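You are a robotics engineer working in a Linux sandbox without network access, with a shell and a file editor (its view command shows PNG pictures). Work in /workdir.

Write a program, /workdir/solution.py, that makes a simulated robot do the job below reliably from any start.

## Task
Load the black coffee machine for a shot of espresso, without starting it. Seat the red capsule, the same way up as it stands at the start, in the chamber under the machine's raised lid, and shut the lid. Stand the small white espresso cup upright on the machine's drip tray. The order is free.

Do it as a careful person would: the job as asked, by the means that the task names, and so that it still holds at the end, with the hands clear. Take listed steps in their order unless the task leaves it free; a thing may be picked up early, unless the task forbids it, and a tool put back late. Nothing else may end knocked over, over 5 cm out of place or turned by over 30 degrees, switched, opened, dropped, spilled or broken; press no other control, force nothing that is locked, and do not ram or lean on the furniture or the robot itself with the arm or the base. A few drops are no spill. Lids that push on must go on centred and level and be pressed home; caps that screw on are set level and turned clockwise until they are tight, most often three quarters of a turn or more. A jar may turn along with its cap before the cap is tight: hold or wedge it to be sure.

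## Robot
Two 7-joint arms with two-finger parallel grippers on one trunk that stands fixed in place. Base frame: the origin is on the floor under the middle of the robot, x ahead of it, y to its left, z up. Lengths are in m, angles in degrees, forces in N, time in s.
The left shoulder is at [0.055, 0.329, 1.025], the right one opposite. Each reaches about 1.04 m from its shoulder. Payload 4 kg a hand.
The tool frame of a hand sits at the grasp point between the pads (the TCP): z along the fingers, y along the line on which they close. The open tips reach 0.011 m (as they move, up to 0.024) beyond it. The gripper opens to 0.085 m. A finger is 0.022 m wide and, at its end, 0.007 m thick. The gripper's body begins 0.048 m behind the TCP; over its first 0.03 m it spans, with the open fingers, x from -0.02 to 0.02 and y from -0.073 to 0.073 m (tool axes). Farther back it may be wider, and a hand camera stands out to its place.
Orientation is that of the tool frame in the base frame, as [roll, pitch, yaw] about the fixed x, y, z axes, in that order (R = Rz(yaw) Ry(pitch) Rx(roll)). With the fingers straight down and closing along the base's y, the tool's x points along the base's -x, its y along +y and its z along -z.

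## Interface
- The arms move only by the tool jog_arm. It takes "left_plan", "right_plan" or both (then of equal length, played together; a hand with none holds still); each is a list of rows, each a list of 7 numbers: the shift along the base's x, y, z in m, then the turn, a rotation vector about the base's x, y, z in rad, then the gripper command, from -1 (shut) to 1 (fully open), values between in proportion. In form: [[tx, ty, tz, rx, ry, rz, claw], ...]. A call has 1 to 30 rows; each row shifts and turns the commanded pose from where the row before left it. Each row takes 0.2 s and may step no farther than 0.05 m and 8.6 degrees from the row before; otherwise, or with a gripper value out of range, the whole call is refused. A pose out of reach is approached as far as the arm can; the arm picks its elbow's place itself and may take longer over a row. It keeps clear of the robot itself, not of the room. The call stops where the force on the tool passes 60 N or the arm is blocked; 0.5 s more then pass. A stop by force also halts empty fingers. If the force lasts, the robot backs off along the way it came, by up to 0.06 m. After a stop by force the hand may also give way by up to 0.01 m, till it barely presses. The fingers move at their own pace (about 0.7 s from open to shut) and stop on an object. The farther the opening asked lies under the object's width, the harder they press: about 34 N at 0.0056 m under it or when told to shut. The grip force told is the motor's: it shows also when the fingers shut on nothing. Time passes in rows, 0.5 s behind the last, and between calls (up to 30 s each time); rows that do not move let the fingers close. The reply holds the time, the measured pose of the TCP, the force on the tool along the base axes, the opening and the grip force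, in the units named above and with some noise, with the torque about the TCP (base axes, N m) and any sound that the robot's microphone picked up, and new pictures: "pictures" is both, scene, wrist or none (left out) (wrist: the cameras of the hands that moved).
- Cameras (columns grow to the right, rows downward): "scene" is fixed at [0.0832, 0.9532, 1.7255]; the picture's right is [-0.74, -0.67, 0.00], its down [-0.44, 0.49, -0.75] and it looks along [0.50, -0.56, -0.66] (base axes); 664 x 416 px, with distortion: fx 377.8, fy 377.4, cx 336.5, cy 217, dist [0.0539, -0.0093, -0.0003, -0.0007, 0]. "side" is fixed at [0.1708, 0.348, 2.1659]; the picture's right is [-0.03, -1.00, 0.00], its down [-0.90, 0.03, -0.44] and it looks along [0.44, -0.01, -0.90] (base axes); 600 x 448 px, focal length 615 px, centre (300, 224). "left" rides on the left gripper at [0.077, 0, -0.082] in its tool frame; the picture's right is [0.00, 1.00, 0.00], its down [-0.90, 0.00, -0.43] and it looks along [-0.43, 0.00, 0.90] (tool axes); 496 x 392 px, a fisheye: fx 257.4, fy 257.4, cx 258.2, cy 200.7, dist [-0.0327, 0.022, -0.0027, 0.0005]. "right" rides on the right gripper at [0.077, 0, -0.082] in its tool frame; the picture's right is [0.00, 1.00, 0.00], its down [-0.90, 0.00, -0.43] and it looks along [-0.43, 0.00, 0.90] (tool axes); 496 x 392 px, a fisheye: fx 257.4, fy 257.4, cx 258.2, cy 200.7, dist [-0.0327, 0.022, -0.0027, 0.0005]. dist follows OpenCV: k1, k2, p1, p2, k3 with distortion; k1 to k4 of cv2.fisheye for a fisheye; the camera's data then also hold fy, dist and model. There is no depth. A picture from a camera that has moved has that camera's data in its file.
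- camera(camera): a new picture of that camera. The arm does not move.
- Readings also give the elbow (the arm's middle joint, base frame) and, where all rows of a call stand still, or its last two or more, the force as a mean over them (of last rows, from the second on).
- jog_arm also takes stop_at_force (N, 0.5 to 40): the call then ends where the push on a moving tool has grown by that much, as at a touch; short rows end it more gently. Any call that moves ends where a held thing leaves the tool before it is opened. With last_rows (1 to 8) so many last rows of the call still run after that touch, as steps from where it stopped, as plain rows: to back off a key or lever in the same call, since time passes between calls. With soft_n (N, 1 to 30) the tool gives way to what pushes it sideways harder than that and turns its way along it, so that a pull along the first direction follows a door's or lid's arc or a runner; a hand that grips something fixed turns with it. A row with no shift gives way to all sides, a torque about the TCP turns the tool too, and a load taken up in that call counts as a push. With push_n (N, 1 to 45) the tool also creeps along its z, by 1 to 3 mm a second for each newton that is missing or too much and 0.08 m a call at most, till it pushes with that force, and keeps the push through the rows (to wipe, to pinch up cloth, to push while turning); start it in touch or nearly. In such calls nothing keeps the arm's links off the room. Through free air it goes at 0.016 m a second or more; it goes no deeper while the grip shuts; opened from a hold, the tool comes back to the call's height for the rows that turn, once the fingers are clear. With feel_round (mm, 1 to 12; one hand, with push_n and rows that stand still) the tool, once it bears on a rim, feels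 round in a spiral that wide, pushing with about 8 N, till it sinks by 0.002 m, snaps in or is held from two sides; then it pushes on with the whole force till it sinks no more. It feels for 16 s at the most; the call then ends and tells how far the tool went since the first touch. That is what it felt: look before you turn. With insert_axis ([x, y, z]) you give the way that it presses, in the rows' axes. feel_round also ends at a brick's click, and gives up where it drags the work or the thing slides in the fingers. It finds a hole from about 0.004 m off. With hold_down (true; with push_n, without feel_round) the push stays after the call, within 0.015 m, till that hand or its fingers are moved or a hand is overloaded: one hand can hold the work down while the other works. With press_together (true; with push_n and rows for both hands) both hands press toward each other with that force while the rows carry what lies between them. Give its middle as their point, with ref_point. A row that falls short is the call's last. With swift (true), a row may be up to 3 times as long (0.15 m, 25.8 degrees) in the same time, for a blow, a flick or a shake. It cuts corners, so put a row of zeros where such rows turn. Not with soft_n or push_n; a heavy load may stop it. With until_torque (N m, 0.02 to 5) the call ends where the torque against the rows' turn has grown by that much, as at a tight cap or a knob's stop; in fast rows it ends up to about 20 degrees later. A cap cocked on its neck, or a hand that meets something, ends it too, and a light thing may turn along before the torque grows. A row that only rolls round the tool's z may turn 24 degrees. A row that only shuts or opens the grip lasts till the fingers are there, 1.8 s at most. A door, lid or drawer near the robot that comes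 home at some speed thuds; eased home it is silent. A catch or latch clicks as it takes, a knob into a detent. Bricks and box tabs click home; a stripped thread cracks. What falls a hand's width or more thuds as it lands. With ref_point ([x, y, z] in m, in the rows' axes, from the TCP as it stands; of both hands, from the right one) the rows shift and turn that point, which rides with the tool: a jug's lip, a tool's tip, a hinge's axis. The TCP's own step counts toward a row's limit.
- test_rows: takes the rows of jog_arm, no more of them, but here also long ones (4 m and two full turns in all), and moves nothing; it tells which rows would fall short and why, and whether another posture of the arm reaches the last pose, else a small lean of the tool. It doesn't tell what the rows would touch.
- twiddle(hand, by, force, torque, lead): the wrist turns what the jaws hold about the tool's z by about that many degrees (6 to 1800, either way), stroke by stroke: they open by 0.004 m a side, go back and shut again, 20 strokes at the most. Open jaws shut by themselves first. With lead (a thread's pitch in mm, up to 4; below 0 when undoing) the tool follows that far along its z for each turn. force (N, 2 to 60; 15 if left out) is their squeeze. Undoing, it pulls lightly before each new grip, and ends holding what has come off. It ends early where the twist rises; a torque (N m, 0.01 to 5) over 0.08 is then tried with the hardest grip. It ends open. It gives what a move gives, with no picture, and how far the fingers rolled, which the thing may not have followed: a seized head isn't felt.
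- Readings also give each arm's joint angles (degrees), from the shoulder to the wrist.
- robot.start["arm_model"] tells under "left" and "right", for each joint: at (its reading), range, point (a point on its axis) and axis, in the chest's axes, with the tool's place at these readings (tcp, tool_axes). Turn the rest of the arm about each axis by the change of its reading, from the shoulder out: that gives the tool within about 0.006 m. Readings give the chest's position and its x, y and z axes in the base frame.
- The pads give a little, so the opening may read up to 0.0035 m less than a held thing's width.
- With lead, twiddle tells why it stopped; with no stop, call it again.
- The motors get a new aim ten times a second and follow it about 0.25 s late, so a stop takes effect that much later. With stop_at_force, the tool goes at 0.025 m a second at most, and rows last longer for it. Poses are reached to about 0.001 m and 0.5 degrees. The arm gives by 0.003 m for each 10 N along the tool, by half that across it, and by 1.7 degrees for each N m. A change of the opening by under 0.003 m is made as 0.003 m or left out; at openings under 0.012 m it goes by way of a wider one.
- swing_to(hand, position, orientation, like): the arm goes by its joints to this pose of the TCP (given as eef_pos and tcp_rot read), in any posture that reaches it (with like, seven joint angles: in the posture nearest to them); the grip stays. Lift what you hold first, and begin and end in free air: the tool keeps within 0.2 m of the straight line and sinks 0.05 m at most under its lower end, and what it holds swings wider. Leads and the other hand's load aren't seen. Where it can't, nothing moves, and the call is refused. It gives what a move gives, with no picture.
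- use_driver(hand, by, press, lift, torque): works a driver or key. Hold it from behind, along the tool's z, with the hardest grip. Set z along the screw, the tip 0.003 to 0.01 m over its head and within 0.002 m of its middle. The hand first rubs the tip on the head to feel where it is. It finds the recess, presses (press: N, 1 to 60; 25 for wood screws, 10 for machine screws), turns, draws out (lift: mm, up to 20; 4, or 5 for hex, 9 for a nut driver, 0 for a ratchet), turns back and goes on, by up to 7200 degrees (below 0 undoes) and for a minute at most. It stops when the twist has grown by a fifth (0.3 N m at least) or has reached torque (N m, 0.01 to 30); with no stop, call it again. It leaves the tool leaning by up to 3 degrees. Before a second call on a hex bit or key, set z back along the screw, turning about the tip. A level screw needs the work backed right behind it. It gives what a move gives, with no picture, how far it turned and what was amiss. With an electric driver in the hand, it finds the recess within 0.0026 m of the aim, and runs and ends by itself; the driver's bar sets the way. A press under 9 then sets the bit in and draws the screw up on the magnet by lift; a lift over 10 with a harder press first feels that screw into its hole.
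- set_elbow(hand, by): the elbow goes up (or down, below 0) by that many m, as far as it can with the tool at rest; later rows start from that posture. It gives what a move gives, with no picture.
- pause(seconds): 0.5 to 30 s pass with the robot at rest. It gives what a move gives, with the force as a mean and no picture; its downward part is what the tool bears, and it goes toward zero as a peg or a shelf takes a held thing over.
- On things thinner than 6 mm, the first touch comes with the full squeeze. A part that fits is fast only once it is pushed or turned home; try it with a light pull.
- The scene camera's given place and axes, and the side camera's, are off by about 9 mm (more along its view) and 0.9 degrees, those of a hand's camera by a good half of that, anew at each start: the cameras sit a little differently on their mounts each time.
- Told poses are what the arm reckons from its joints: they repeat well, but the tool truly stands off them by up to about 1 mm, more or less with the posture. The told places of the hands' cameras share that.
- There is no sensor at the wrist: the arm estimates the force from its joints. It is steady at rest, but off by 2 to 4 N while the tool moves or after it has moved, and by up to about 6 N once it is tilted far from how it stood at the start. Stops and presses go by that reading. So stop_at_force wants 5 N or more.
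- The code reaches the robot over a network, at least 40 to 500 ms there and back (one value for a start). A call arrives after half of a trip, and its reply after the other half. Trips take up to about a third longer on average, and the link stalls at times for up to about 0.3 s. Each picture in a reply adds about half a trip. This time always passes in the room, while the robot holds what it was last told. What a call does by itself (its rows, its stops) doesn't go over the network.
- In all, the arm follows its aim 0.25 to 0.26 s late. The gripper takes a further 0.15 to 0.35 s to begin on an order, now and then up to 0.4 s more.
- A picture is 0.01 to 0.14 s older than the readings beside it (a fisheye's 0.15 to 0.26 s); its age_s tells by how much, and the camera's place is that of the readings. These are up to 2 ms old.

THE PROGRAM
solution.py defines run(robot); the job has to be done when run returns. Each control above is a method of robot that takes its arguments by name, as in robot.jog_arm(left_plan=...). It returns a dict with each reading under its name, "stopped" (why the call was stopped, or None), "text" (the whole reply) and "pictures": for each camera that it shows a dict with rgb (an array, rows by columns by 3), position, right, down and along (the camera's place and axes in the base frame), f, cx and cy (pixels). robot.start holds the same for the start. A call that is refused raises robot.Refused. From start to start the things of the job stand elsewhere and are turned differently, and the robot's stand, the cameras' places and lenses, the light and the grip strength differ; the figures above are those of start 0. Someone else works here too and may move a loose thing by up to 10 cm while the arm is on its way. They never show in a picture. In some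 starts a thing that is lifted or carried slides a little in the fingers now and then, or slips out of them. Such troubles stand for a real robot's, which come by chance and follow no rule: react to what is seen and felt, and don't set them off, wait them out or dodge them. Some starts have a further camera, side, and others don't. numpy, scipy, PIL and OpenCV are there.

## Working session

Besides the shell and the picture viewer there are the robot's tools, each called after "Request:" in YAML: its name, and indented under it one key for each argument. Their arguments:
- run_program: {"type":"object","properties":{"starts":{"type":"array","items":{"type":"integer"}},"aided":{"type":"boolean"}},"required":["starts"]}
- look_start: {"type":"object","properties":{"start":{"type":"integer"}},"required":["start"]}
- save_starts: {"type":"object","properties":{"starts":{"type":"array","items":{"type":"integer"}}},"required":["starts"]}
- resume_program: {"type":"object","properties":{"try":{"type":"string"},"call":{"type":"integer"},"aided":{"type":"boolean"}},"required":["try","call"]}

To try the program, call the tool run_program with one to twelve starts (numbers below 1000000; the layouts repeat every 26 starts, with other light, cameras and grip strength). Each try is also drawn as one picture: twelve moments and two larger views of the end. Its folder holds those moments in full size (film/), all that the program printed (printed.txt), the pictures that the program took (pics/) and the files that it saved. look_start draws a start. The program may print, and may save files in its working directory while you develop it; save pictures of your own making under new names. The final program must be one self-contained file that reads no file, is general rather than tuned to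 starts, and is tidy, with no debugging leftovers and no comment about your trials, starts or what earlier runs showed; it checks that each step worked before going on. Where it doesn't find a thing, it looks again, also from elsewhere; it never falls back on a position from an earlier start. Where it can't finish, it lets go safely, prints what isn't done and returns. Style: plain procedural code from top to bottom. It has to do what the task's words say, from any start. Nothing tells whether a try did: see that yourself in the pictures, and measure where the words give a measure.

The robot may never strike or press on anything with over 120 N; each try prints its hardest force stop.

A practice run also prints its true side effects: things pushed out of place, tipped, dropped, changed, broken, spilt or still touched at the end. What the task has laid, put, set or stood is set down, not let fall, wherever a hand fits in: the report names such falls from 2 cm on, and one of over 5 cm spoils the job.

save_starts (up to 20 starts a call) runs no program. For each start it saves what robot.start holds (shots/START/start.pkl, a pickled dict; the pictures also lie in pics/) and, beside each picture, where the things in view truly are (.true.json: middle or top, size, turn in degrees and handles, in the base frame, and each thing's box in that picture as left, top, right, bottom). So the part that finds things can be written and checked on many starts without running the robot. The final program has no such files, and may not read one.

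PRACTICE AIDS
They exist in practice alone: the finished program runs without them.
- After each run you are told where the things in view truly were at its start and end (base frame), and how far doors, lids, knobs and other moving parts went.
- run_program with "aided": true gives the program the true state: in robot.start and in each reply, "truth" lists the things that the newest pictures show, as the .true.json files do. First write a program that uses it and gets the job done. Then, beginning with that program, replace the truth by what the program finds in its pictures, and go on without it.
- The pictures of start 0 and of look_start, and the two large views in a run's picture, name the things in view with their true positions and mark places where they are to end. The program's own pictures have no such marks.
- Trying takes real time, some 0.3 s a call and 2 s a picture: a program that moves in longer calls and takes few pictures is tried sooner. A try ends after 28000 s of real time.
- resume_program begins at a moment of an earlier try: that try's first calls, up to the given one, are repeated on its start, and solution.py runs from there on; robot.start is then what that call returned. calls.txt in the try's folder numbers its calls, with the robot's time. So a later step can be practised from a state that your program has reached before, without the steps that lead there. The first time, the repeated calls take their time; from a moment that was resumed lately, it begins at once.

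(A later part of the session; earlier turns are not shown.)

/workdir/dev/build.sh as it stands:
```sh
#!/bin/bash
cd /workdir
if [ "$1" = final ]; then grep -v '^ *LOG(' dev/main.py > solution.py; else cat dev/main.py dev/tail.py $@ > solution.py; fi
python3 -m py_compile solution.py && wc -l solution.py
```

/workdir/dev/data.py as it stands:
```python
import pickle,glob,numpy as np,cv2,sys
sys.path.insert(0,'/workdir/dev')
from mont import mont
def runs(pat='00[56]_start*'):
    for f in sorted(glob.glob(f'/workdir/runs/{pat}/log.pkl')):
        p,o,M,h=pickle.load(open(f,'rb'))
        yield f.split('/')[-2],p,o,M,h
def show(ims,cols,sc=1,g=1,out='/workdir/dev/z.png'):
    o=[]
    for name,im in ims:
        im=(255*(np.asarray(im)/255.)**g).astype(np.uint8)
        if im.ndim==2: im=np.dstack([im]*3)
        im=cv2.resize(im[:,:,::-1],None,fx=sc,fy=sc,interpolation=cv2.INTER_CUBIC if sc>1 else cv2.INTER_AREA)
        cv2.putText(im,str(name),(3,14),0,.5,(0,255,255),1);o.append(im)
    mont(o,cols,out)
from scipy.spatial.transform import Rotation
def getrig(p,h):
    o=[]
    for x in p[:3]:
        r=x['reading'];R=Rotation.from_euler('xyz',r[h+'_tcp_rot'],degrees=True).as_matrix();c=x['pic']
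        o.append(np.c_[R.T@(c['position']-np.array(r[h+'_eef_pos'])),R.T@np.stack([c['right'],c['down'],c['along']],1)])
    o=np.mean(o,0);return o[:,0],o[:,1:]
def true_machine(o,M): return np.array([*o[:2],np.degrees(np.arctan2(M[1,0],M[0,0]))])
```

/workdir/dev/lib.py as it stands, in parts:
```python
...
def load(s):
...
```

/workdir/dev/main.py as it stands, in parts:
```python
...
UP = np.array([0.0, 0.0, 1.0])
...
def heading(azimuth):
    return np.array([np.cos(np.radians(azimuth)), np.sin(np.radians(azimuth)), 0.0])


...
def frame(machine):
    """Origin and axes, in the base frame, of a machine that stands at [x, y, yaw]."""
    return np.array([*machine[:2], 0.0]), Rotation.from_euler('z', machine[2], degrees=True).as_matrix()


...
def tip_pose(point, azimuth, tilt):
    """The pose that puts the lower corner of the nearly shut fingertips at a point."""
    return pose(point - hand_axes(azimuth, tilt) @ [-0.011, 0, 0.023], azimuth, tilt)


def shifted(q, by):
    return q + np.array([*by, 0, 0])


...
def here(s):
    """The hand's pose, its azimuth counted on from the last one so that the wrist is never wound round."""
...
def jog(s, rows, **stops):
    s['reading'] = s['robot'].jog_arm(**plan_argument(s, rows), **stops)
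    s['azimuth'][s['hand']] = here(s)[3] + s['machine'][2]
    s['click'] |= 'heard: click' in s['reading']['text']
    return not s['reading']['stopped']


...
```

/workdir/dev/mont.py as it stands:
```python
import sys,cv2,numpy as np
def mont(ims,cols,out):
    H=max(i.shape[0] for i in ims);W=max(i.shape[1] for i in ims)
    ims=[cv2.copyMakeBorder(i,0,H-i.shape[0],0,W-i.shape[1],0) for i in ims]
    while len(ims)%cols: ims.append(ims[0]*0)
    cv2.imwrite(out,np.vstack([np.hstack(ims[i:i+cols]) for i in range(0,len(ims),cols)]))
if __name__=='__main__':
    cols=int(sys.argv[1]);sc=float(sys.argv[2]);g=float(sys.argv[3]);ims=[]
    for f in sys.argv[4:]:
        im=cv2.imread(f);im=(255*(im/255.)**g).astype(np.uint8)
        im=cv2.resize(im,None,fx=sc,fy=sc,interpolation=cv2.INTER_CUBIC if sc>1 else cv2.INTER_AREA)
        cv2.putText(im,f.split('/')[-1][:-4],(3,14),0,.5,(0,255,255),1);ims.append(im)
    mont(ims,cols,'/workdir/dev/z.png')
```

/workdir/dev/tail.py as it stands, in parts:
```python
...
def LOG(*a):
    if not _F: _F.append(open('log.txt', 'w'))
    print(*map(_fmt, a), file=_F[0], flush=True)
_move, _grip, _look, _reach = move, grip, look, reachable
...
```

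Request:
run_program:
  starts: [0,2,6]
  aided: true

```text
start 0: the program ran to its end; ended at 136 s after 65 calls; force stops 0; side effects: none; picture: runs/011_start0/film.png
truly, at the start (base frame, m): coffee capsule middle [0.572, 0.519, 0.933], turned 177.0 degrees; capsule chamber top [0.821, 0.43, 1.11], turned 0.0 degrees; capsule lid middle [0.857, 0.43, 1.195], turned to 62.0 degrees (shut 0.0, open 80.0); espresso cup middle [0.661, 0.16, 0.949], turned -39.0 degrees; coffee machine drip tray top [0.812, 0.43, 0.936], turned 0.0 degrees; hob four zone key middle [0.624, -0.305, 0.926], slid to -0.0 (shut 0.0, open 0.002); hob three zone key middle [0.624, -0.265, 0.926], slid to -0.0 (shut 0.0, open 0.002); hob two zone key middle [0.624, -0.225, 0.926], slid to -0.0 (shut 0.0, open 0.002); hob one zone key middle [0.624, -0.185, 0.926], slid to -0.0 (shut 0.0, open 0.002); oven temperature dial middle [0.564, -0.325, 0.82], turned to 0.0 degrees (shut 0.0, open 260.0); hob plus key middle [0.624, -0.125, 0.926], slid to -0.0 (shut 0.0, open 0.002); hob minus key middle [0.624, -0.085, 0.926], slid to -0.0 (shut 0.0, open 0.002); tap spout middle [0.279, 1.067, 1.192], turned to 0.0 degrees (shut 0.0, open 60.0); hob power key middle [0.624, -0.045, 0.926], slid to -0.0 (shut 0.0, open 0.002)
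truly, at the end (base frame, m): coffee capsule middle [0.823, 0.428, 1.123], turned 172.0 degrees; capsule chamber top [0.821, 0.43, 1.11], turned 0.0 degrees; capsule lid middle [0.827, 0.43, 1.147], turned to -0.0 degrees (shut 0.0, open 80.0); espresso cup middle [0.821, 0.417, 0.965], turned -47.0 degrees; coffee machine drip tray top [0.812, 0.43, 0.936], turned 0.0 degrees; hob four zone key middle [0.624, -0.305, 0.926], slid to -0.0 (shut 0.0, open 0.002); hob three zone key middle [0.624, -0.265, 0.926], slid to -0.0 (shut 0.0, open 0.002); coffee capsule middle [0.645, 0.37, 0.933], turned 0.0 degrees; hob two zone key middle [0.624, -0.225, 0.926], slid to -0.0 (shut 0.0, open 0.002); hob one zone key middle [0.624, -0.185, 0.926], slid to -0.0 (shut 0.0, open 0.002); oven temperature dial middle [0.564, -0.325, 0.82], turned to 0.0 degrees (shut 0.0, open 260.0); hob plus key middle [0.624, -0.125, 0.926], slid to -0.0 (shut 0.0, open 0.002); hob minus key middle [0.624, -0.085, 0.926], slid to -0.0 (shut 0.0, open 0.002); used capsule pot middle [0.8, 0.295, 0.995], turned 0.0 degrees; hob power key middle [0.624, -0.045, 0.926], slid to -0.0 (shut 0.0, open 0.002); microwave power dial middle [0.76, 0.676, 1.114], turned to 180.0 degrees (shut 0.0, open 180.0)
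truly, parts that move: capsule lid turns from 0 (shut) to 80 (open) degrees: 62 at the start, -0 to 62 on the way, -0 at the end; hob four zone key slides from 0 (shut) to 2 (open) mm: -0 at the start, -0 to -0 on the way, -0 at the end; hob three zone key slides from 0 (shut) to 2 (open) mm: -0 at the start, -0 to -0 on the way, -0 at the end; hob two zone key slides from 0 (shut) to 2 (open) mm: -0 at the start, -0 to -0 on the way, -0 at the end; hob one zone key slides from 0 (shut) to 2 (open) mm: -0 at the start, -0 to -0 on the way, -0 at the end; oven temperature dial turns from 0 (shut) to 260 (open) degrees: 0 at the start, 0 to 0 on the way, 0 at the end; hob plus key slides from 0 (shut) to 2 (open) mm: -0 at the start, -0 to -0 on the way, -0 at the end; hob minus key slides from 0 (shut) to 2 (open) mm: -0 at the start, -0 to -0 on the way, -0 at the end
Done: cup on the tray, capsule seated, lid shut.

start 2: the program ran to its end; ended at 159 s after 83 calls; force stops 0; side effects: coffee capsule on the floor; picture: runs/011_start2/film.png
truly, at the start (base frame, m): coffee capsule middle [0.664, 0.58, 0.933], turned -114.0 degrees; capsule chamber top [0.821, 0.43, 1.11], turned 0.0 degrees; capsule lid middle [0.857, 0.43, 1.195], turned to 62.0 degrees (shut 0.0, open 80.0); espresso cup middle [0.65, 0.22, 0.949], turned -114.0 degrees; coffee machine drip tray top [0.812, 0.43, 0.936], turned 0.0 degrees; hob four zone key middle [0.624, -0.305, 0.926], slid to -0.0 (shut 0.0, open 0.002); hob three zone key middle [0.624, -0.265, 0.926], slid to -0.0 (shut 0.0, open 0.002); hob two zone key middle [0.624, -0.225, 0.926], slid to -0.0 (shut 0.0, open 0.002); hob one zone key middle [0.624, -0.185, 0.926], slid to -0.0 (shut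 0.0, open 0.002); oven temperature dial middle [0.564, -0.325, 0.82], turned to 0.0 degrees (shut 0.0, open 260.0); hob plus key middle [0.624, -0.125, 0.926], slid to -0.0 (shut 0.0, open 0.002); hob minus key middle [0.624, -0.085, 0.926], slid to -0.0 (shut 0.0, open 0.002); tap spout middle [0.279, 1.067, 1.192], turned to 0.0 degrees (shut 0.0, open 60.0); hob power key middle [0.624, -0.045, 0.926], slid to -0.0 (shut 0.0, open 0.002)
truly, at the end (base frame, m): coffee capsule middle [-0.803, 0.063, 0.013], turned 79.0 degrees; capsule chamber top [0.821, 0.43, 1.11], turned 0.0 degrees; capsule lid middle [0.857, 0.43, 1.195], turned to 62.0 degrees (shut 0.0, open 80.0); espresso cup middle [0.79, 0.42, 0.965], turned -150.0 degrees; coffee machine drip tray top [0.812, 0.43, 0.936], turned 0.0 degrees; hob four zone key middle [0.624, -0.305, 0.926], slid to -0.0 (shut 0.0, open 0.002); hob three zone key middle [0.624, -0.265, 0.926], slid to -0.0 (shut 0.0, open 0.002); coffee capsule middle [0.645, 0.37, 0.933], turned 0.0 degrees; hob two zone key middle [0.624, -0.225, 0.926], slid to -0.0 (shut 0.0, open 0.002); hob one zone key middle [0.624, -0.185, 0.926], slid to -0.0 (shut 0.0, open 0.002); oven temperature dial middle [0.564, -0.325, 0.82], turned to 0.0 degrees (shut 0.0, open 260.0); hob plus key middle [0.624, -0.125, 0.926], slid to -0.0 (shut 0.0, open 0.002); hob minus key middle [0.624, -0.085, 0.926], slid to -0.0 (shut 0.0, open 0.002); used capsule pot middle [0.8, 0.295, 0.995], turned 0.0 degrees; hob power key middle [0.624, -0.045, 0.926], slid to -0.0 (shut 0.0, open 0.002); microwave power dial middle [0.76, 0.676, 1.114], turned to 180.0 degrees (shut 0.0, open 180.0)
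truly, parts that move: capsule lid turns from 0 (shut) to 80 (open) degrees: 62 at the start, 62 to 62 on the way, 62 at the end; hob four zone key slides from 0 (shut) to 2 (open) mm: -0 at the start, -0 to -0 on the way, -0 at the end; hob three zone key slides from 0 (shut) to 2 (open) mm: -0 at the start, -0 to -0 on the way, -0 at the end; hob two zone key slides from 0 (shut) to 2 (open) mm: -0 at the start, -0 to -0 on the way, -0 at the end; hob one zone key slides from 0 (shut) to 2 (open) mm: -0 at the start, -0 to -0 on the way, -0 at the end; oven temperature dial turns from 0 (shut) to 260 (open) degrees: 0 at the start, 0 to 0 on the way, 0 at the end; hob plus key slides from 0 (shut) to 2 (open) mm: -0 at the start, -0 to -0 on the way, -0 at the end; hob minus key slides from 0 (shut) to 2 (open) mm: -0 at the start, -0 to -0 on the way, -0 at the end
The capsule is not in the hand; looking for it again.
Not done: the capsule is not seated; the lid is not shut.

start 6: the program ran to its end; ended at 122 s after 65 calls; force stops 0; side effects: none; picture: runs/011_start6/film.png
truly, at the start (base frame, m): coffee capsule middle [0.703, 0.474, 0.933], turned -95.0 degrees; capsule chamber top [0.821, 0.38, 1.11], turned 0.0 degrees; capsule lid middle [0.857, 0.38, 1.195], turned to 62.0 degrees (shut 0.0, open 80.0); espresso cup middle [0.612, 0.144, 0.949], turned -159.0 degrees; coffee machine drip tray top [0.812, 0.38, 0.936], turned 0.0 degrees; hob four zone key middle [0.624, -0.355, 0.926], slid to -0.0 (shut 0.0, open 0.002); hob three zone key middle [0.624, -0.315, 0.926], slid to -0.0 (shut 0.0, open 0.002); hob two zone key middle [0.624, -0.275, 0.926], slid to -0.0 (shut 0.0, open 0.002); coffee capsule middle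 [0.645, 0.32, 0.933], turned 0.0 degrees; hob one zone key middle [0.624, -0.235, 0.926], slid to -0.0 (shut 0.0, open 0.002); hob plus key middle [0.624, -0.175, 0.926], slid to -0.0 (shut 0.0, open 0.002); oven temperature dial middle [0.564, -0.375, 0.82], turned to 0.0 degrees (shut 0.0, open 260.0); hob minus key middle [0.624, -0.135, 0.926], slid to -0.0 (shut 0.0, open 0.002); hob power key middle [0.624, -0.095, 0.926], slid to -0.0 (shut 0.0, open 0.002)
truly, at the end (base frame, m): coffee capsule middle [0.821, 0.38, 1.123], turned -102.0 degrees; capsule chamber top [0.821, 0.38, 1.11], turned 0.0 degrees; capsule lid middle [0.827, 0.38, 1.147], turned to -0.0 degrees (shut 0.0, open 80.0); espresso cup middle [0.792, 0.37, 0.965], turned -151.0 degrees; coffee machine drip tray top [0.812, 0.38, 0.936], turned 0.0 degrees; hob four zone key middle [0.624, -0.355, 0.926], slid to -0.0 (shut 0.0, open 0.002); hob three zone key middle [0.624, -0.315, 0.926], slid to -0.0 (shut 0.0, open 0.002); hob two zone key middle [0.624, -0.275, 0.926], slid to -0.0 (shut 0.0, open 0.002); coffee capsule middle [0.645, 0.32, 0.933], turned 0.0 degrees; hob one zone key middle [0.624, -0.235, 0.926], slid to -0.0 (shut 0.0, open 0.002); hob plus key middle [0.624, -0.175, 0.926], slid to -0.0 (shut 0.0, open 0.002); oven temperature dial middle [0.564, -0.375, 0.82], turned to 0.0 degrees (shut 0.0, open 260.0); hob minus key middle [0.624, -0.135, 0.926], slid to -0.0 (shut 0.0, open 0.002); hob power key middle [0.624, -0.095, 0.926], slid to -0.0 (shut 0.0, open 0.002); used capsule pot middle [0.8, 0.245, 0.995], turned 0.0 degrees; microwave power dial middle [0.76, 0.626, 1.114], turned to 180.0 degrees (shut 0.0, open 180.0)
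truly, parts that move: capsule lid turns from 0 (shut) to 80 (open) degrees: 62 at the start, -0 to 62 on the way, -0 at the end; hob four zone key slides from 0 (shut) to 2 (open) mm: -0 at the start, -0 to -0 on the way, -0 at the end; hob three zone key slides from 0 (shut) to 2 (open) mm: -0 at the start, -0 to -0 on the way, -0 at the end; hob two zone key slides from 0 (shut) to 2 (open) mm: -0 at the start, -0 to -0 on the way, -0 at the end; hob one zone key slides from 0 (shut) to 2 (open) mm: -0 at the start, -0 to -0 on the way, -0 at the end; hob plus key slides from 0 (shut) to 2 (open) mm: -0 at the start, -0 to -0 on the way, -0 at the end; oven temperature dial turns from 0 (shut) to 260 (open) degrees: 0 at the start, 0 to 0 on the way, 0 at the end; hob minus key slides from 0 (shut) to 2 (open) mm: -0 at the start, -0 to -0 on the way, -0 at the end
Done: cup on the tray, capsule seated, lid shut.
```

```bash
cd /workdir; ls runs/011_start2; cut -c1-260 runs/011_start2/log.txt | head -60; cat runs/011_start2/calls.txt | cut -c1-200 | sed -n 30,60p
```

```text
calls.txt
film
film.png
log.txt
pics
pics.pkl
printed.txt
solution.py
guess scene [0.8395,0.4262,2.2785] 0.8919
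  move True [-0.666,0.256,1.21,2.152,-0.1] err [0.4,-0.1,0.8,0.2,0.1]  [-109,8,-44,69,5,104,61] (-1.5 -1.3 0.5) 0.0852 8.7 
  move True [-0.3,0.0,1.22,2.152,55.0] err [-0.8,-0.1,0.2,0.0,0.1]  [-103,-26,-52,106,-68,58,64] (-3.9 -2.3 -3.0) 0.0852 12.7 
  look 0 measure_machine (capsule [-0.1693,0.1607,0.92] -116 0) (chamber [-0.0184,0.0045,1.11] -2 None) (cup [-0.189,-0.181,0.92] -116 0) (capsule [-0.1966,-0.0484,0.92] -2 0)
confirm [0.8167,0.4277,-0.0147] 0.6999
machine [0.823,0.4302,0.0802,-0.0001,-0.0026,-0.0057,0.0035,-0.0033,0.0003] 94 4
  move True [-0.118,0.024,1.19,-11.658,60.0] err [-0.1,0.3,-0.0,0.0,-0.2]  [-162,-30,-108,87,-88,66,84] (-2.7 -3.2 -2.5) 0.0852 15.0 
  look 1 measure_machine (capsule [-0.1588,0.15,0.92] -114 0) (chamber [-0.002,-0.0002,1.11] 0 None) (cup [-0.1654,-0.1922,0.92] -114 0)
machine [0.8211,0.429,-0.2931,-0.0006,-0.0031,-0.0056,-0.0007,-0.0006,0.0021] 189 8
  move True [-0.117,-0.028,1.19,13.476,60.0] err [0.1,0.0,-0.2,-0.2,0.3]  [-129,-35,-89,94,-79,39,52] (-2.2 -2.7 -3.7) 0.0852 17.1 
  look 2 measure_machine (capsule [-0.1579,0.1502,0.92] -114 0) (chamber [-0.0001,0.001,1.11] 0 None) (cup [-0.1622,-0.192,0.92] -114 0)
machine [0.821,0.4295,-0.1811,-0.0004,-0.0029,-0.0057,-0.0009,-0.0022,0.0005] 283 12
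  grip 0.085 0.0852 0.0 
  move True [-0.36,-0.06,1.21,3.445,45.0] err [-1.1,0.0,0.1,0.2,-0.2]  [-89,-30,-37,106,-53,69,53] (-1.1 -3.0 -1.5) 0.0852 20.3 
  look 3 survey (capsule [-0.1575,0.15,0.92] -114 0) (chamber [-0.0,0.0005,1.11] 0 None) (cup [-0.1625,-0.1923,0.92] -114 0)
white [-0.025,-0.135,0.92] 0.5333
teal [-0.18,-0.061,0.92] 0.9951
cup [-0.1617,-0.1948,0.92] 0.9375
capsule (0.975 [-0.1584,0.1474,0.92] 0 0) (0.98 0.83) 0.908
  grip 0.085 0.0852 0.1 
plan cup {place=[-0.1617,-0.1948,0.92] lean=0 azimuth=-114.0} ([-0.1641,-0.1965,0.975,36.0,66.0] [-0.013,0.0,0.991,0.0,66.0] True)
  move True [-0.179,-0.207,1.025,36.0,66.0] err [0.2,0.3,-0.1,0.1,0.0]  [-104,-89,-64,102,-74,49,-8] (-2.0 -7.1 -2.9) 0.0852 24.7 
  look 4 look_for (capsule [-0.1575,0.15,0.92] -114 0) (chamber [-0.0,0.0005,1.11] 0 None) (cup [-0.1625,-0.1923,0.92] -114 0)
cup [-0.1614,-0.1922,0.92] 0.9167
  move True [-0.164,-0.194,0.975,36.0,66.0] err [0.8,-0.0,1.1,-0.0,0.0]  [-106,-93,-68,103,-80,45,-8] (-3.6 -6.4 -1.9) 0.0852 27.9 
  look 5 look_for (capsule [-0.1575,0.15,0.92] -114 0) (chamber [-0.0,0.0005,1.11] 0 None) (cup [-0.1625,-0.1923,0.92] -114 0)
cup [-0.1618,-0.1923,0.92] 0.9375
  grip 0.05 0.0588 41.8 
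  move True [-0.164,-0.197,1.015,36.0,66.0] err [0.1,-0.1,-1.0,-0.0,0.0]  [-106,-89,-66,101,-76,47,-7] (-0.2 -4.4 -4.7) 0.0588 32.2 
  move True [-0.123,0.0,1.006,0.0,66.0] err [0.5,0.8,0.4,-0.0,0.2]  [-150,-77,-77,117,-139,91,86] (-1.0 -2.6 -2.6) 0.0588 35.6 
  look 6 stand_cup (capsule [-0.1575,0.15,0.92] -114 0) (chamber [-0.0,0.0005,1.11] 0 None) (cup [-0.1211,0.0018,0.95] -150 0)
held cup [0.0027,-0.0001,-0.0049] 0.7917
  move True [-0.016,0.0,1.008,0.0,66.0] err [-0.6,-0.1,-0.1,0.1,-0.2]  [-153,-79,-80,97,-141,77,75] (-4.7 -1.8 -4.5) 0.0588 40.9 
  move False [-0.016,0.0,0.991,0.0,66.0] err [0.0,-0.2,1.7,-0.1,0.2] 9 (left hand): the force on the tool changed by as much [-153,-80,-81,97,-143,77,76] (-2.2 -3.4 -0.6) 0.0588 43.8 
  grip 0.078 0.0787 0.1 
  move True [-0.123,0.001,1.036,-0.012,66.205] err [0.2,0.0,0.3,0.0,-0.0]  [-150,-73,-75,115,-135,91,84] (-0.3 -3.9 -2.7) 0.0787 48.1 
  look 7 stand_cup (capsule [-0.1575,0.15,0.92] -114 0) (chamber [-0.0,0.0005,1.11] 0 None) (cup [-0.0141,0.0002,0.936] -150 0)
cup [-0.0131,-0.0002,0.936] 0.875
  grip 0.085 0.0852 0.2 
  move True [-0.36,-0.06,1.21,3.445,45.0] err [-1.2,0.0,0.0,0.0,-0.2]  [-120,-45,-34,106,-70,98,68] (-0.6 -2.4 -1.2) 0.0852 53.6 
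  look 8 survey (capsule [-0.1575,0.15,0.92] -114 0) (chamber [-0.0,0.0005,1.11] 0 None) (cup [-0.0141,0.0002,0.936] -150 0)
white [-0.025,-0.135,0.92] 0.5333
teal [-0.18,-0.061,0.92] 0.9932
cup [-0.0134,-0.0007,0.936] 0.8958
capsule (0.9572 [-0.1581,0.1482,0.92] 0 0) (0.96 0.83) 0.8971
  grip 0.06 0.0605 0.1 
plan capsule {place=[-0.1581,0.1482,0.92] lean=0 azimuth=0} ([-0.1633,0.1473,0.9538,10.0,57.0] [-0.0053,-0.0003,1.1618,3.4453,57.0] True)
  move True [-0.18,0.144,1.004,10.0,57.0] err [0.4,0.1,-0.1,-0.2,-0.1]  [-165,-56,-91,112,-117,77,98] (-1.6 -4.0 -3.1) 0.0605 60.2 
  look 9 look_for (capsule [-0.1575,0.15,0.92] -114 0) (chamber [-0.0,0.0005,1.11] 0 None) (cup [-0.0141,0.0002,0.936] -150 0)
capsule (1.0164 [-0.1569,0.1502,0.92] 0 0) (1.02 0.83) 0.841
  move True [-0.162,0.149,0.954,10.0,57.0] err [0.0,-0.1,-0.2,-0.1,-0.1]  [-167,-62,-96,112,-125,77,100] (-2.1 -3.4 -1.2) 0.0605 63.2 
  look 10 look_for (capsule [-0.1575,0.15,0.92] -114 0) (chamber [-0.0,0.0005,1.11] 0 None) (cup [-0.0141,0.0002,0.936] -150 0)
capsule (1.0076 [-0.1573,0.15,0.92] 0 0) (1.01 0.73) 0.8476
  grip 0.026 0.0288 20.0 
  move False [-0.163,0.147,0.994,10.0,57.0] err [1.1,-0.4,0.7,0.2,0.3] 6 (left hand): the held thing left the tool; the comman [-165,-58,-93,110,-120,75,96] (-1.4 -3.0 -2.9) 0.0247 67.0 
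  grip 0.085 0.0852 0.0 
  move True [-0.36,-0.06,1.21,3.445,45.0] err [0.6,-0.2,0.6,-0.0,0.2]  [-118,-44,-35,106,-69,96,67] (-1.7 -3.0 -0.3) 0.0852 73.0 
  look 11 survey (capsule [-0.1315,0.133,0.92] -48 0) (chamber [-0.0,0.0005,1.11] 0 None) (cup [-0.0141,0.0002,0.936] -150 0)
white [-0.025,-0.135,0.92] 0.5333
teal [-0.18,-0.061,0.92] 0.9962
30 56.0 s test_rows
31 60.2 s jog_arm
32 60.3 s camera
33 63.2 s jog_arm
34 63.3 s camera
35 65.3 s jog_arm
36 67.0 s jog_arm
37 68.6 s jog_arm
38 73.0 s jog_arm
39 73.0 s camera
40 75.0 s jog_arm
41 75.1 s test_rows
42 79.3 s jog_arm
43 79.4 s camera
44 82.2 s jog_arm
45 82.3 s camera
46 84.4 s jog_arm
47 86.0 s jog_arm
48 91.6 s jog_arm
49 96.0 s jog_arm
50 101.2 s jog_arm
51 102.9 s jog_arm
52 104.9 s jog_arm
53 106.5 s jog_arm
54 110.7 s jog_arm
55 110.8 s camera
56 113.6 s jog_arm
57 113.7 s camera
58 117.3 s jog_arm
59 117.4 s camera
60 123.2 s jog_arm
```

View /workdir/runs/011_start2/film.png

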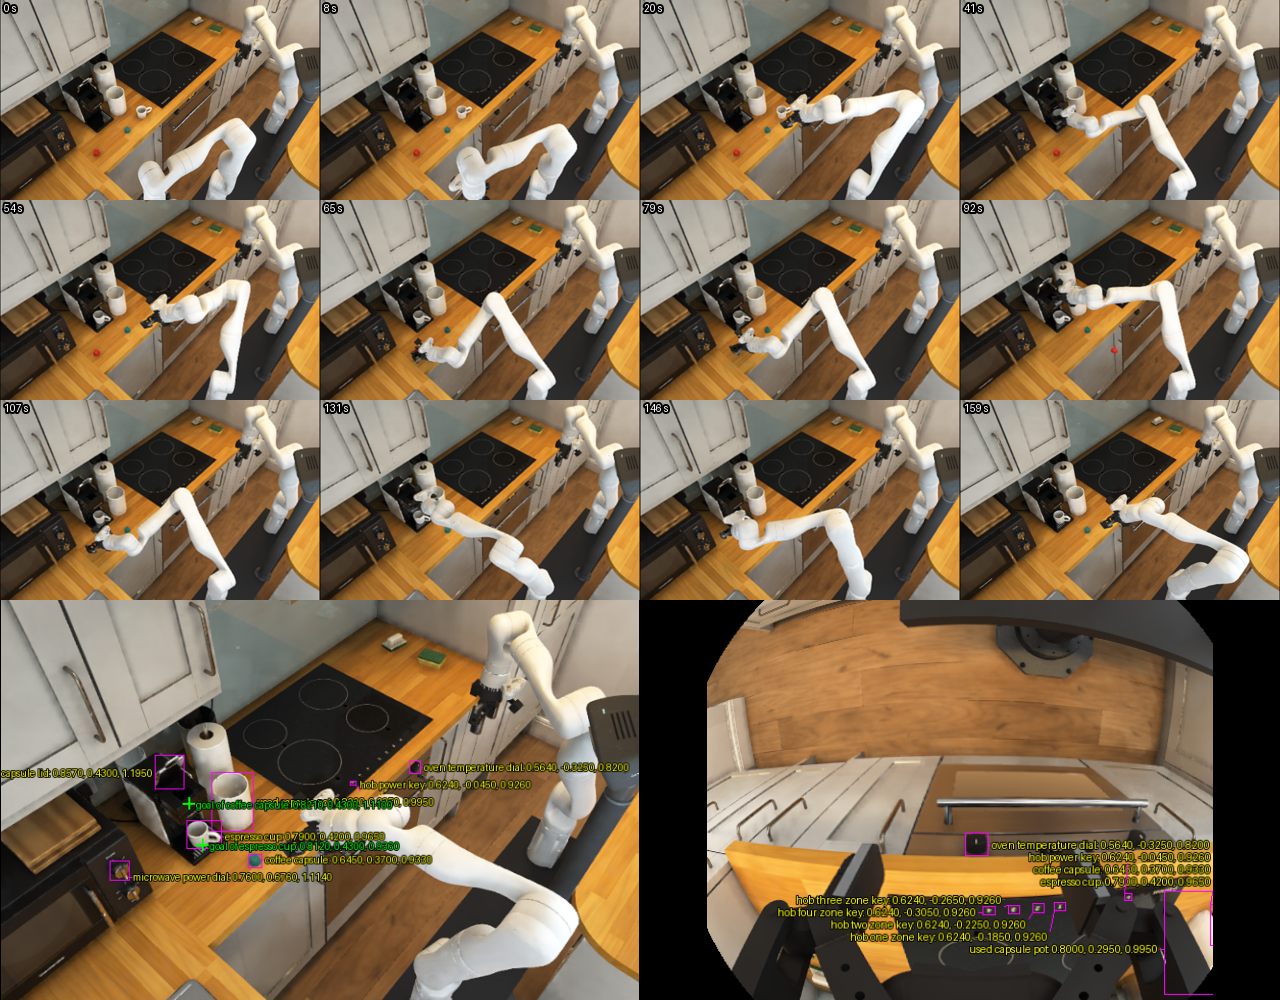

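```bash
cd /workdir; cut -c1-230 runs/011_start2/log.txt | sed -n 61,85p; grep -A14 'plan capsule' runs/011_start0/log.txt | cut -c1-200 | grep -v '^capsule'; cd dev; python3 - <<'E'
import pickle
from data import *
p=pickle.load(open('../runs/011_start2/pics.pkl','rb'))
q=pickle.load(open('../runs/011_start0/pics.pkl','rb'))
show([(i,p[i]['pic']['rgb'][150:392,100:420]) for i in (10,13)]+[(i,q[i]['pic']['rgb'][150:392,100:420]) for i in (10,11)],2,2)
E
```

```text
cup [-0.0142,-0.001,0.936] 0.8958
capsule (0.9651 [-0.1326,0.131,0.92] 0 0) (0.97 0.83) 0.9084
  grip 0.06 0.0605 0.0 
plan capsule {place=[-0.1326,0.131,0.92] lean=0 azimuth=0} ([-0.1378,0.1301,0.9538,10.0,57.0] [-0.0053,-0.0003,1.1618,3.4453,57.0] True)
  move True [-0.154,0.127,1.004,10.0,57.0] err [0.2,0.9,-0.4,-0.1,-0.3]  [-162,-58,-91,109,-118,73,93] (-2.1 -4.4 -1.0) 0.0605 79.3 
  look 12 look_for (capsule [-0.1315,0.133,0.92] -48 0) (chamber [-0.0,0.0005,1.11] 0 None) (cup [-0.0141,0.0002,0.936] -150 0)
capsule (1.009 [-0.1305,0.1332,0.92] 0 0) (1.01 0.83) 0.8344
  move True [-0.136,0.132,0.954,10.0,57.0] err [0.0,0.0,0.6,-0.1,0.1]  [-164,-63,-96,109,-126,73,96] (-3.8 -1.5 -1.4) 0.0605 82.2 
  look 13 look_for (capsule [-0.1315,0.133,0.92] -48 0) (chamber [-0.0,0.0005,1.11] 0 None) (cup [-0.0141,0.0002,0.936] -150 0)
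capsule (1.0145 [-0.1303,0.1332,0.92] 0 0) (1.01 0.74) 0.842
  grip 0.026 0.0288 20.0 
  move True [-0.138,0.13,0.994,10.0,57.0] err [-0.2,-0.6,0.1,-0.1,0.1]  [-162,-60,-93,107,-120,73,92] (-1.8 -4.1 -4.8) 0.0288 86.0 
  move False [-0.065,-0.004,1.187,3.445,57.0] err [0.7,-0.2,-0.3,0.3,0.0] 24 (left hand): the held thing left the tool; the comma [-148,-49,-81,81,-96,68,58] (-3.1 -3.7 -2.6) 0.036 91.6 thud, thud
  move True [-0.138,0.13,0.994,10.0,57.0] err [-0.7,0.7,-0.9,0.1,0.2]  [-163,-58,-95,108,-120,71,94] (0.2 -3.8 -1.4) 0.0259 96.0 thud, thud, thud, thud
  move True [-0.136,0.132,0.949,10.0,57.0] err [-0.1,-0.2,0.6,-0.4,-0.1]  [-164,-63,-98,109,-126,72,98] (-2.7 -5.1 -2.4) 0.0259 101.2 
  grip 0.06 0.06 0.1 
  move True [-0.136,0.132,1.009,9.6,56.901] err [-0.1,0.6,0.8,0.0,0.0]  [-162,-57,-93,105,-117,71,91] (-1.2 -4.1 -3.6) 0.06 104.9 
  grip 0.085 0.0852 0.0 
  move True [-0.36,-0.06,1.21,3.445,45.0] err [0.1,-0.1,-0.3,0.5,0.6]  [-114,-42,-35,107,-68,92,66] (-1.7 -2.6 -1.2) 0.0852 110.7 
  look 14 survey (capsule [-1.6229,-0.3717,0.0] 79 0) (chamber [-0.0,0.0005,1.11] 0 None) (cup [-0.0141,0.0002,0.936] -150 0)
white [-0.025,-0.135,0.92] 0.5328
teal [-0.18,-0.061,0.92] 0.993
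cup [-0.0137,-0.001,0.936] 0.8958
  move True [-0.33,0.14,1.21,3.445,35.0] err [-0.4,0.5,-0.7,-0.2,0.0]  [-162,-25,-81,81,-59,90,69] (-3.1 -3.7 -1.3) 0.0852 113.6 
  look 15 look_for (capsule [-1.6229,-0.3717,0.0] 79 0) (chamber [-0.0,0.0005,1.11] 0 None) (cup [-0.0141,0.0002,0.936] -150 0)
plan capsule {place=[-0.2486,0.0886,0.92] lean=0 azimuth=0} ([-0.2539,0.0877,0.9538,10.0,57.0] [-0.0053,-0.0003,1.1618,3.334,57.0] True)
  move True [-0.27,0.085,1.004,10.0,57.0] err [0.1,0.0,-0.3,-0.1,-0.2]  [-155,-50,-83,131,-112,81,108] (-0.6 -0.8 1.9) 0.0604 66.6 
  look 9 look_for (capsule [-0.2491,0.0887,0.92] 177 0) (chamber [-0.0004,-0.0011,1.11] 0 None) (cup [-0.0137,0.0002,0.936] -47 0)
  move True [-0.254,0.088,0.954,10.0,57.0] err [-0.3,-0.4,-0.3,-0.1,-0.2]  [-159,-57,-91,132,-122,83,111] (-0.4 -1.8 2.8) 0.0604 69.9 
  look 10 look_for (capsule [-0.2491,0.0887,0.92] 177 0) (chamber [-0.0004,-0.0011,1.11] 0 None) (cup [-0.0137,0.0002,0.936] -47 0)
  grip 0.026 0.0289 16.9 
  move True [-0.254,0.088,0.994,10.0,57.0] err [-0.2,0.3,0.3,-0.1,0.1]  [-156,-53,-85,129,-116,81,107] (-0.1 -0.5 0.1) 0.0289 74.4 
  move True [-0.065,-0.004,1.187,3.334,57.0] err [0.4,-0.7,-0.5,0.2,0.2]  [-148,-50,-80,82,-98,69,58] (-0.9 0.0 1.7) 0.0289 80.1 
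  look 11 lower_into_chamber (capsule [-0.0594,-0.0049,1.153] 171 0) (chamber [-0.0004,-0.0011,1.11] 0 None) (cup [-0.0137,0.0002,0.936] -47 0)
mouth [-0.0002,-0.0004,0.0] 31
held capsule [0.0008,-0.0002,-0.0] 0.6042
  move True [-0.006,-0.0,1.183,3.334,57.0] err [0.3,0.5,0.1,0.3,0.2]  [-155,-53,-84,70,-99,67,51] (-0.5 -1.7 1.8) 0.0289 82.7 
  look 12 lower_into_chamber (capsule [-0.0012,-0.0007,1.149] 171 0) (chamber [-0.0002,-0.0007,1.11] 0 None) (cup [-0.0135,0.0006,0.936] -47 0)
```

View /workdir/dev/z.png

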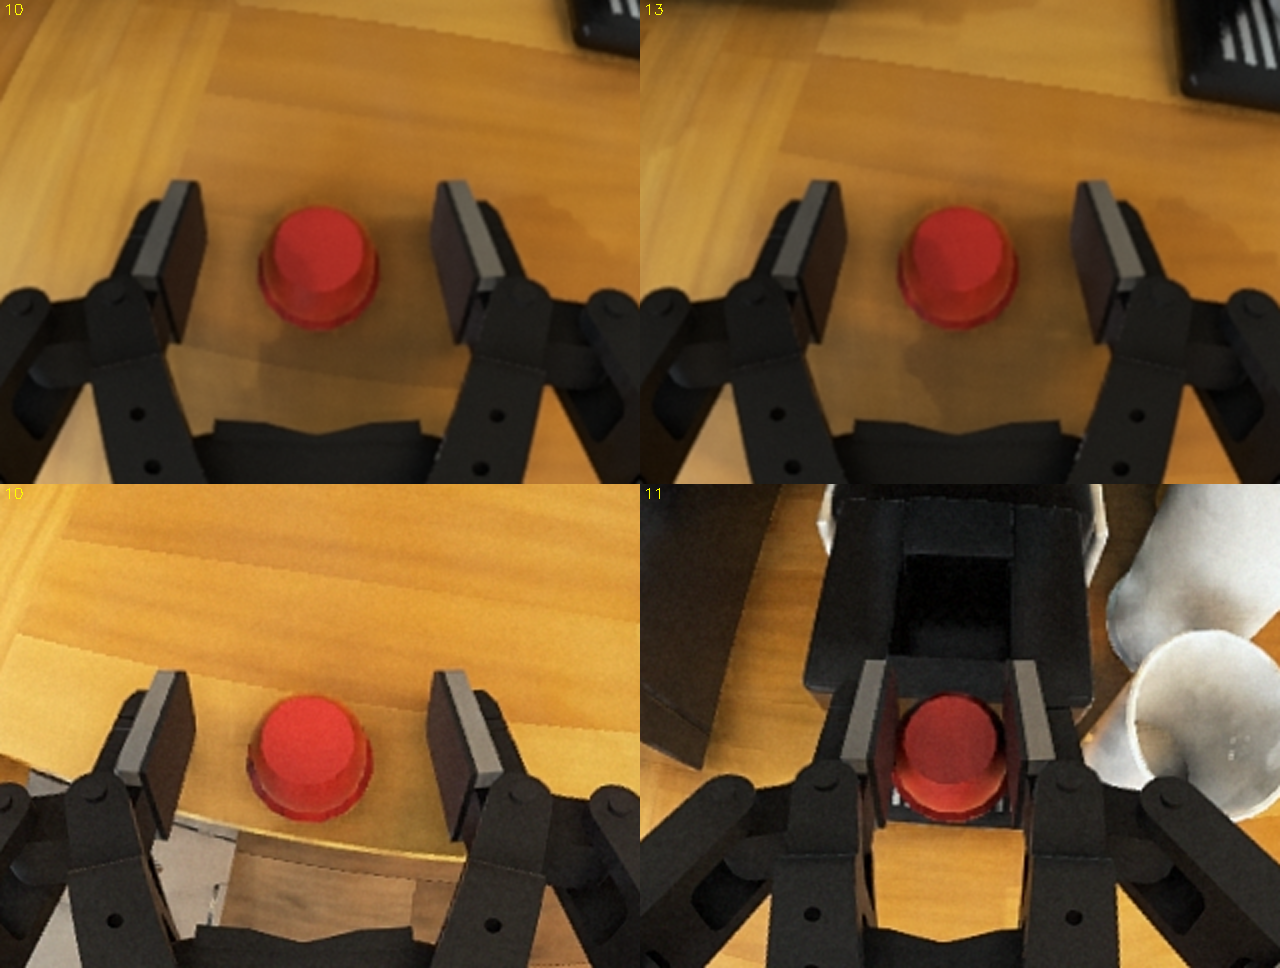

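```bash
cd /workdir; cat > dev/x1.py <<'E'


def red_truth(s):
    o, M = frame(s['machine'])
    for t in s['reading']['truth']:
        if t['name'] == 'coffee capsule':
            p = M.T @ (np.array(t['centre']) - o)
            if np.linalg.norm(p[:2] - [-.176, -.06]) > .01: return p - [0, 0, .013], t


def run(robot):
    s = dict(robot=robot, reading=robot.start, hand='left', opening=0.06, click=False, neighbours=[], cup=None, capsule=None,
             azimuth={'left': 0}, machine=np.array([.821, .43, 0]), mount=np.zeros(6), front=3.4)
    jog(s, np.zeros((1, 6)))
    LOG(red_truth(s)[1])
    for k in range(12):
        d, h, sq = [(.008, .012, .026), (.003, .0095, .026), (.003, .005, .026)][k % 3]
        foot, t = red_truth(s)
        if abs(foot[2] - .92) > .001 or t.get('tilt'): LOG('not upright', t); return
        g = tip_pose(foot + d * heading(10) + h * UP, 10, 57)
        _move(s, [shifted(g, .04 * UP), g], .012); _grip(s, sq)
        r = s['reading']; rel0 = red_truth(s)[0] - here(s)[:3]
        LOG('cycle', k, d, h, sq, r['left_finger_gap'], r['left_finger_force'], r['time_s'])
        base = np.r_[-.15, .1, g[2] + .035, g[3:]]
        for q in [shifted(g, .035 * UP)] + [shifted(base, [0, y, 0]) for y in (-.05, .04, -.05, .04, -.05, .04, 0)]:
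            ok = _move(s, [q], .018); r = s['reading']; p, t = red_truth(s)
            dev = p - here(s)[:3] - rel0
            if not ok or np.linalg.norm(dev) > .0012:
                LOG('   ', ok, np.round(dev * 1000, 1), t.get('tilt'), r['left_finger_gap'], r['left_finger_force'], r['time_s'], r['stopped']); rel0 = rel0 + dev
            if not ok: break
        else:
            _move(s, [np.r_[base[:2], g[2] + .001, g[3:]]], .01)
        _grip(s, .06); _move(s, [shifted(here(s), .04 * UP)], .02)
E
dev/build.sh dev/x1.py
```

```text
1008 solution.py
```

Request:
resume_program:
  try: "011_start2"
  call: 31
  aided: true

```text
start 2: the program ran to its end; ended at 69 s after 6 calls; force stops 0; side effects: none; picture: runs/012_start2/film.png
truly, at the start (base frame, m): coffee capsule middle [0.664, 0.58, 0.933], turned -114.0 degrees; capsule chamber top [0.821, 0.43, 1.11], turned 0.0 degrees; capsule lid middle [0.857, 0.43, 1.195], turned to 62.0 degrees (shut 0.0, open 80.0); espresso cup middle [0.65, 0.22, 0.949], turned -114.0 degrees; coffee machine drip tray top [0.812, 0.43, 0.936], turned 0.0 degrees; hob four zone key middle [0.624, -0.305, 0.926], slid to -0.0 (shut 0.0, open 0.002); hob three zone key middle [0.624, -0.265, 0.926], slid to -0.0 (shut 0.0, open 0.002); hob two zone key middle [0.624, -0.225, 0.926], slid to -0.0 (shut 0.0, open 0.002); hob one zone key middle [0.624, -0.185, 0.926], slid to -0.0 (shut 0.0, open 0.002); oven temperature dial middle [0.564, -0.325, 0.82], turned to 0.0 degrees (shut 0.0, open 260.0); hob plus key middle [0.624, -0.125, 0.926], slid to -0.0 (shut 0.0, open 0.002); hob minus key middle [0.624, -0.085, 0.926], slid to -0.0 (shut 0.0, open 0.002); tap spout middle [0.279, 1.067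, 1.192], turned to 0.0 degrees (shut 0.0, open 60.0); hob power key middle [0.624, -0.045, 0.926], slid to -0.0 (shut 0.0, open 0.002)
truly, at the end (base frame, m): coffee capsule middle [0.662, 0.57, 0.936], turned -153.0 degrees; capsule chamber top [0.821, 0.43, 1.11], turned 0.0 degrees; capsule lid middle [0.857, 0.43, 1.195], turned to 62.0 degrees (shut 0.0, open 80.0); espresso cup middle [0.79, 0.42, 0.965], turned -150.0 degrees; coffee machine drip tray top [0.812, 0.43, 0.936], turned 0.0 degrees; microwave timer dial middle [0.76, 0.676, 1.017], turned to -0.0 degrees (shut 0.0, open 300.0); microwave power dial middle [0.76, 0.676, 1.114], turned to 180.0 degrees (shut 0.0, open 180.0); coffee capsule middle [0.645, 0.37, 0.933], turned 0.0 degrees; capsule coffee machine middle [0.933, 0.43, 1.03], turned -90.0 degrees; coffee key middle [0.92, 0.43, 1.136], slid to -0.0 (shut 0.0, open 0.002); used capsule pot middle [0.8, 0.295, 0.995], turned 0.0 degrees; hob four zone key middle [0.624, -0.305, 0.926], slid to -0.0 (shut 0.0, open 0.002); hob three zone key middle [0.624, -0.265, 0.926], slid to -0.0 (shut 0.0, open 0.002); hob two zone key middle [0.624, -0.225, 0.926], slid to -0.0 (shut 0.0, open 0.002); microwave door middle [0.788, 0.906, 1.061], turned to 0.0 degrees (shut 0.0, open 100.0); hob one zone key middle [0.624, -0.185, 0.926], slid to -0.0 (shut 0.0, open 0.002)
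truly, parts that move: capsule lid turns from 0 (shut) to 80 (open) degrees: 62 at the start, 62 to 62 on the way, 62 at the end; hob four zone key slides from 0 (shut) to 2 (open) mm: -0 at the start, -0 to -0 on the way, -0 at the end; hob three zone key slides from 0 (shut) to 2 (open) mm: -0 at the start, -0 to -0 on the way, -0 at the end; hob two zone key slides from 0 (shut) to 2 (open) mm: -0 at the start, -0 to -0 on the way, -0 at the end; hob one zone key slides from 0 (shut) to 2 (open) mm: -0 at the start, -0 to -0 on the way, -0 at the end; oven temperature dial turns from 0 (shut) to 260 (open) degrees: 0 at the start, 0 to 0 on the way, 0 at the end; hob plus key slides from 0 (shut) to 2 (open) mm: -0 at the start, -0 to -0 on the way, -0 at the end; hob minus key slides from 0 (shut) to 2 (open) mm: -0 at the start, -0 to -0 on the way, -0 at the end
```

```bash
cd /workdir; cut -c1-250 $(ls -d runs/* | tail -1)/log.txt
```

```text
{name=coffee capsule centre=(0.664 0.58 0.933) size=(0.036 0.036 0.026) yaw=-114.0 tilt=0 foot_top_z=(0.92 0.946)}
cycle 0 0.008 0.012 0.026 0.0293 19.9 65.0
    False [-4.2,-6.5,-32.4] 101 0.0257 0.2 66.2 stopped in row 3 (left hand): the held thing left the tool; the commanded pose is now the measured one
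not upright {name=coffee capsule centre=(0.662 0.57 0.936) size=(0.036 0.036 0.026) yaw=-153.0 tilt=100 foot_top_z=(0.91 0.961)}
```

```bash
cd /workdir; sed -i 's/\[(.008, .012, .026), (.003, .0095, .026), (.003, .005, .026)\]\[k % 3\]/[(.003, .005, .026), (.003, .0095, .026), (.008, .012, .026)][k \/\/ 4]/' dev/x1.py; dev/build.sh dev/x1.py
```

```text
1008 solution.py
```

Request:
resume_program:
  try: "011_start2"
  call: 31
  aided: true

```text
start 2: the program ran to its end; ended at 251 s after 112 calls; force stops 0; side effects: none; picture: runs/013_start2/film.png
truly, at the start (base frame, m): coffee capsule middle [0.664, 0.58, 0.933], turned -114.0 degrees; capsule chamber top [0.821, 0.43, 1.11], turned 0.0 degrees; capsule lid middle [0.857, 0.43, 1.195], turned to 62.0 degrees (shut 0.0, open 80.0); espresso cup middle [0.65, 0.22, 0.949], turned -114.0 degrees; coffee machine drip tray top [0.812, 0.43, 0.936], turned 0.0 degrees; hob four zone key middle [0.624, -0.305, 0.926], slid to -0.0 (shut 0.0, open 0.002); hob three zone key middle [0.624, -0.265, 0.926], slid to -0.0 (shut 0.0, open 0.002); hob two zone key middle [0.624, -0.225, 0.926], slid to -0.0 (shut 0.0, open 0.002); hob one zone key middle [0.624, -0.185, 0.926], slid to -0.0 (shut 0.0, open 0.002); oven temperature dial middle [0.564, -0.325, 0.82], turned to 0.0 degrees (shut 0.0, open 260.0); hob plus key middle [0.624, -0.125, 0.926], slid to -0.0 (shut 0.0, open 0.002); hob minus key middle [0.624, -0.085, 0.926], slid to -0.0 (shut 0.0, open 0.002); tap spout middle [0.279, 1.067, 1.192], turned to 0.0 degrees (shut 0.0, open 60.0); hob power key middle [0.624, -0.045, 0.926], slid to -0.0 (shut 0.0, open 0.002)
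truly, at the end (base frame, m): coffee capsule middle [0.638, 0.539, 0.936], turned -41.0 degrees; capsule chamber top [0.821, 0.43, 1.11], turned 0.0 degrees; capsule lid middle [0.857, 0.43, 1.195], turned to 62.0 degrees (shut 0.0, open 80.0); espresso cup middle [0.79, 0.42, 0.965], turned -150.0 degrees; coffee machine drip tray top [0.812, 0.43, 0.936], turned 0.0 degrees; microwave timer dial middle [0.76, 0.676, 1.017], turned to -0.0 degrees (shut 0.0, open 300.0); microwave power dial middle [0.76, 0.676, 1.114], turned to 180.0 degrees (shut 0.0, open 180.0); coffee capsule middle [0.645, 0.37, 0.933], turned 0.0 degrees; capsule coffee machine middle [0.933, 0.43, 1.03], turned -90.0 degrees; used capsule pot middle [0.8, 0.295, 0.995], turned 0.0 degrees; coffee key middle [0.92, 0.43, 1.136], slid to -0.0 (shut 0.0, open 0.002); hob four zone key middle [0.624, -0.305, 0.926], slid to -0.0 (shut 0.0, open 0.002); hob three zone key middle [0.624, -0.265, 0.926], slid to -0.0 (shut 0.0, open 0.002); hob two zone key middle [0.624, -0.225, 0.926], slid to -0.0 (shut 0.0, open 0.002); hob one zone key middle [0.624, -0.185, 0.926], slid to -0.0 (shut 0.0, open 0.002); oven temperature dial middle [0.564, -0.325, 0.82], turned to 0.0 degrees (shut 0.0, open 260.0)
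truly, parts that move: capsule lid turns from 0 (shut) to 80 (open) degrees: 62 at the start, 62 to 62 on the way, 62 at the end; hob four zone key slides from 0 (shut) to 2 (open) mm: -0 at the start, -0 to -0 on the way, -0 at the end; hob three zone key slides from 0 (shut) to 2 (open) mm: -0 at the start, -0 to -0 on the way, -0 at the end; hob two zone key slides from 0 (shut) to 2 (open) mm: -0 at the start, -0 to -0 on the way, -0 at the end; hob one zone key slides from 0 (shut) to 2 (open) mm: -0 at the start, -0 to -0 on the way, -0 at the end; oven temperature dial turns from 0 (shut) to 260 (open) degrees: 0 at the start, 0 to 0 on the way, 0 at the end; hob plus key slides from 0 (shut) to 2 (open) mm: -0 at the start, -0 to -0 on the way, -0 at the end; hob minus key slides from 0 (shut) to 2 (open) mm: -0 at the start, -0 to -0 on the way, -0 at the end
```

```bash
cd /workdir; cut -c1-250 $(ls -d runs/* | tail -1)/log.txt
```

```text
{name=coffee capsule centre=(0.664 0.58 0.933) size=(0.036 0.036 0.026) yaw=-114.0 tilt=0 foot_top_z=(0.92 0.946)}
cycle 0 0.003 0.005 0.026 0.0305 19.7 64.8
    True [0.5,1.0,-0.6] 0 0.0305 19.8 75.7 None
    True [-0.6,-0.6,0.9] 0 0.0305 19.0 77.7 None
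cycle 1 0.003 0.005 0.026 0.0305 19.6 87.8
cycle 2 0.003 0.005 0.026 0.0305 19.8 110.1
cycle 3 0.003 0.005 0.026 0.0305 20.4 132.2
cycle 4 0.003 0.0095 0.026 0.0295 20.4 154.7
cycle 5 0.003 0.0095 0.026 0.03 18.5 177.0
cycle 6 0.003 0.0095 0.026 0.0295 20.3 199.2
cycle 7 0.003 0.0095 0.026 0.0295 20.3 221.7
cycle 8 0.008 0.012 0.026 0.0293 20.1 244.0
    False [-36.1,-19.5,-32.5] 100 0.0257 0.1 248.2 stopped in row 6 (left hand): the held thing left the tool; the commanded pose is now the measured one
not upright {name=coffee capsule centre=(0.638 0.539 0.936) size=(0.036 0.036 0.026) yaw=-41.0 tilt=100 foot_top_z=(0.912 0.959)}
```

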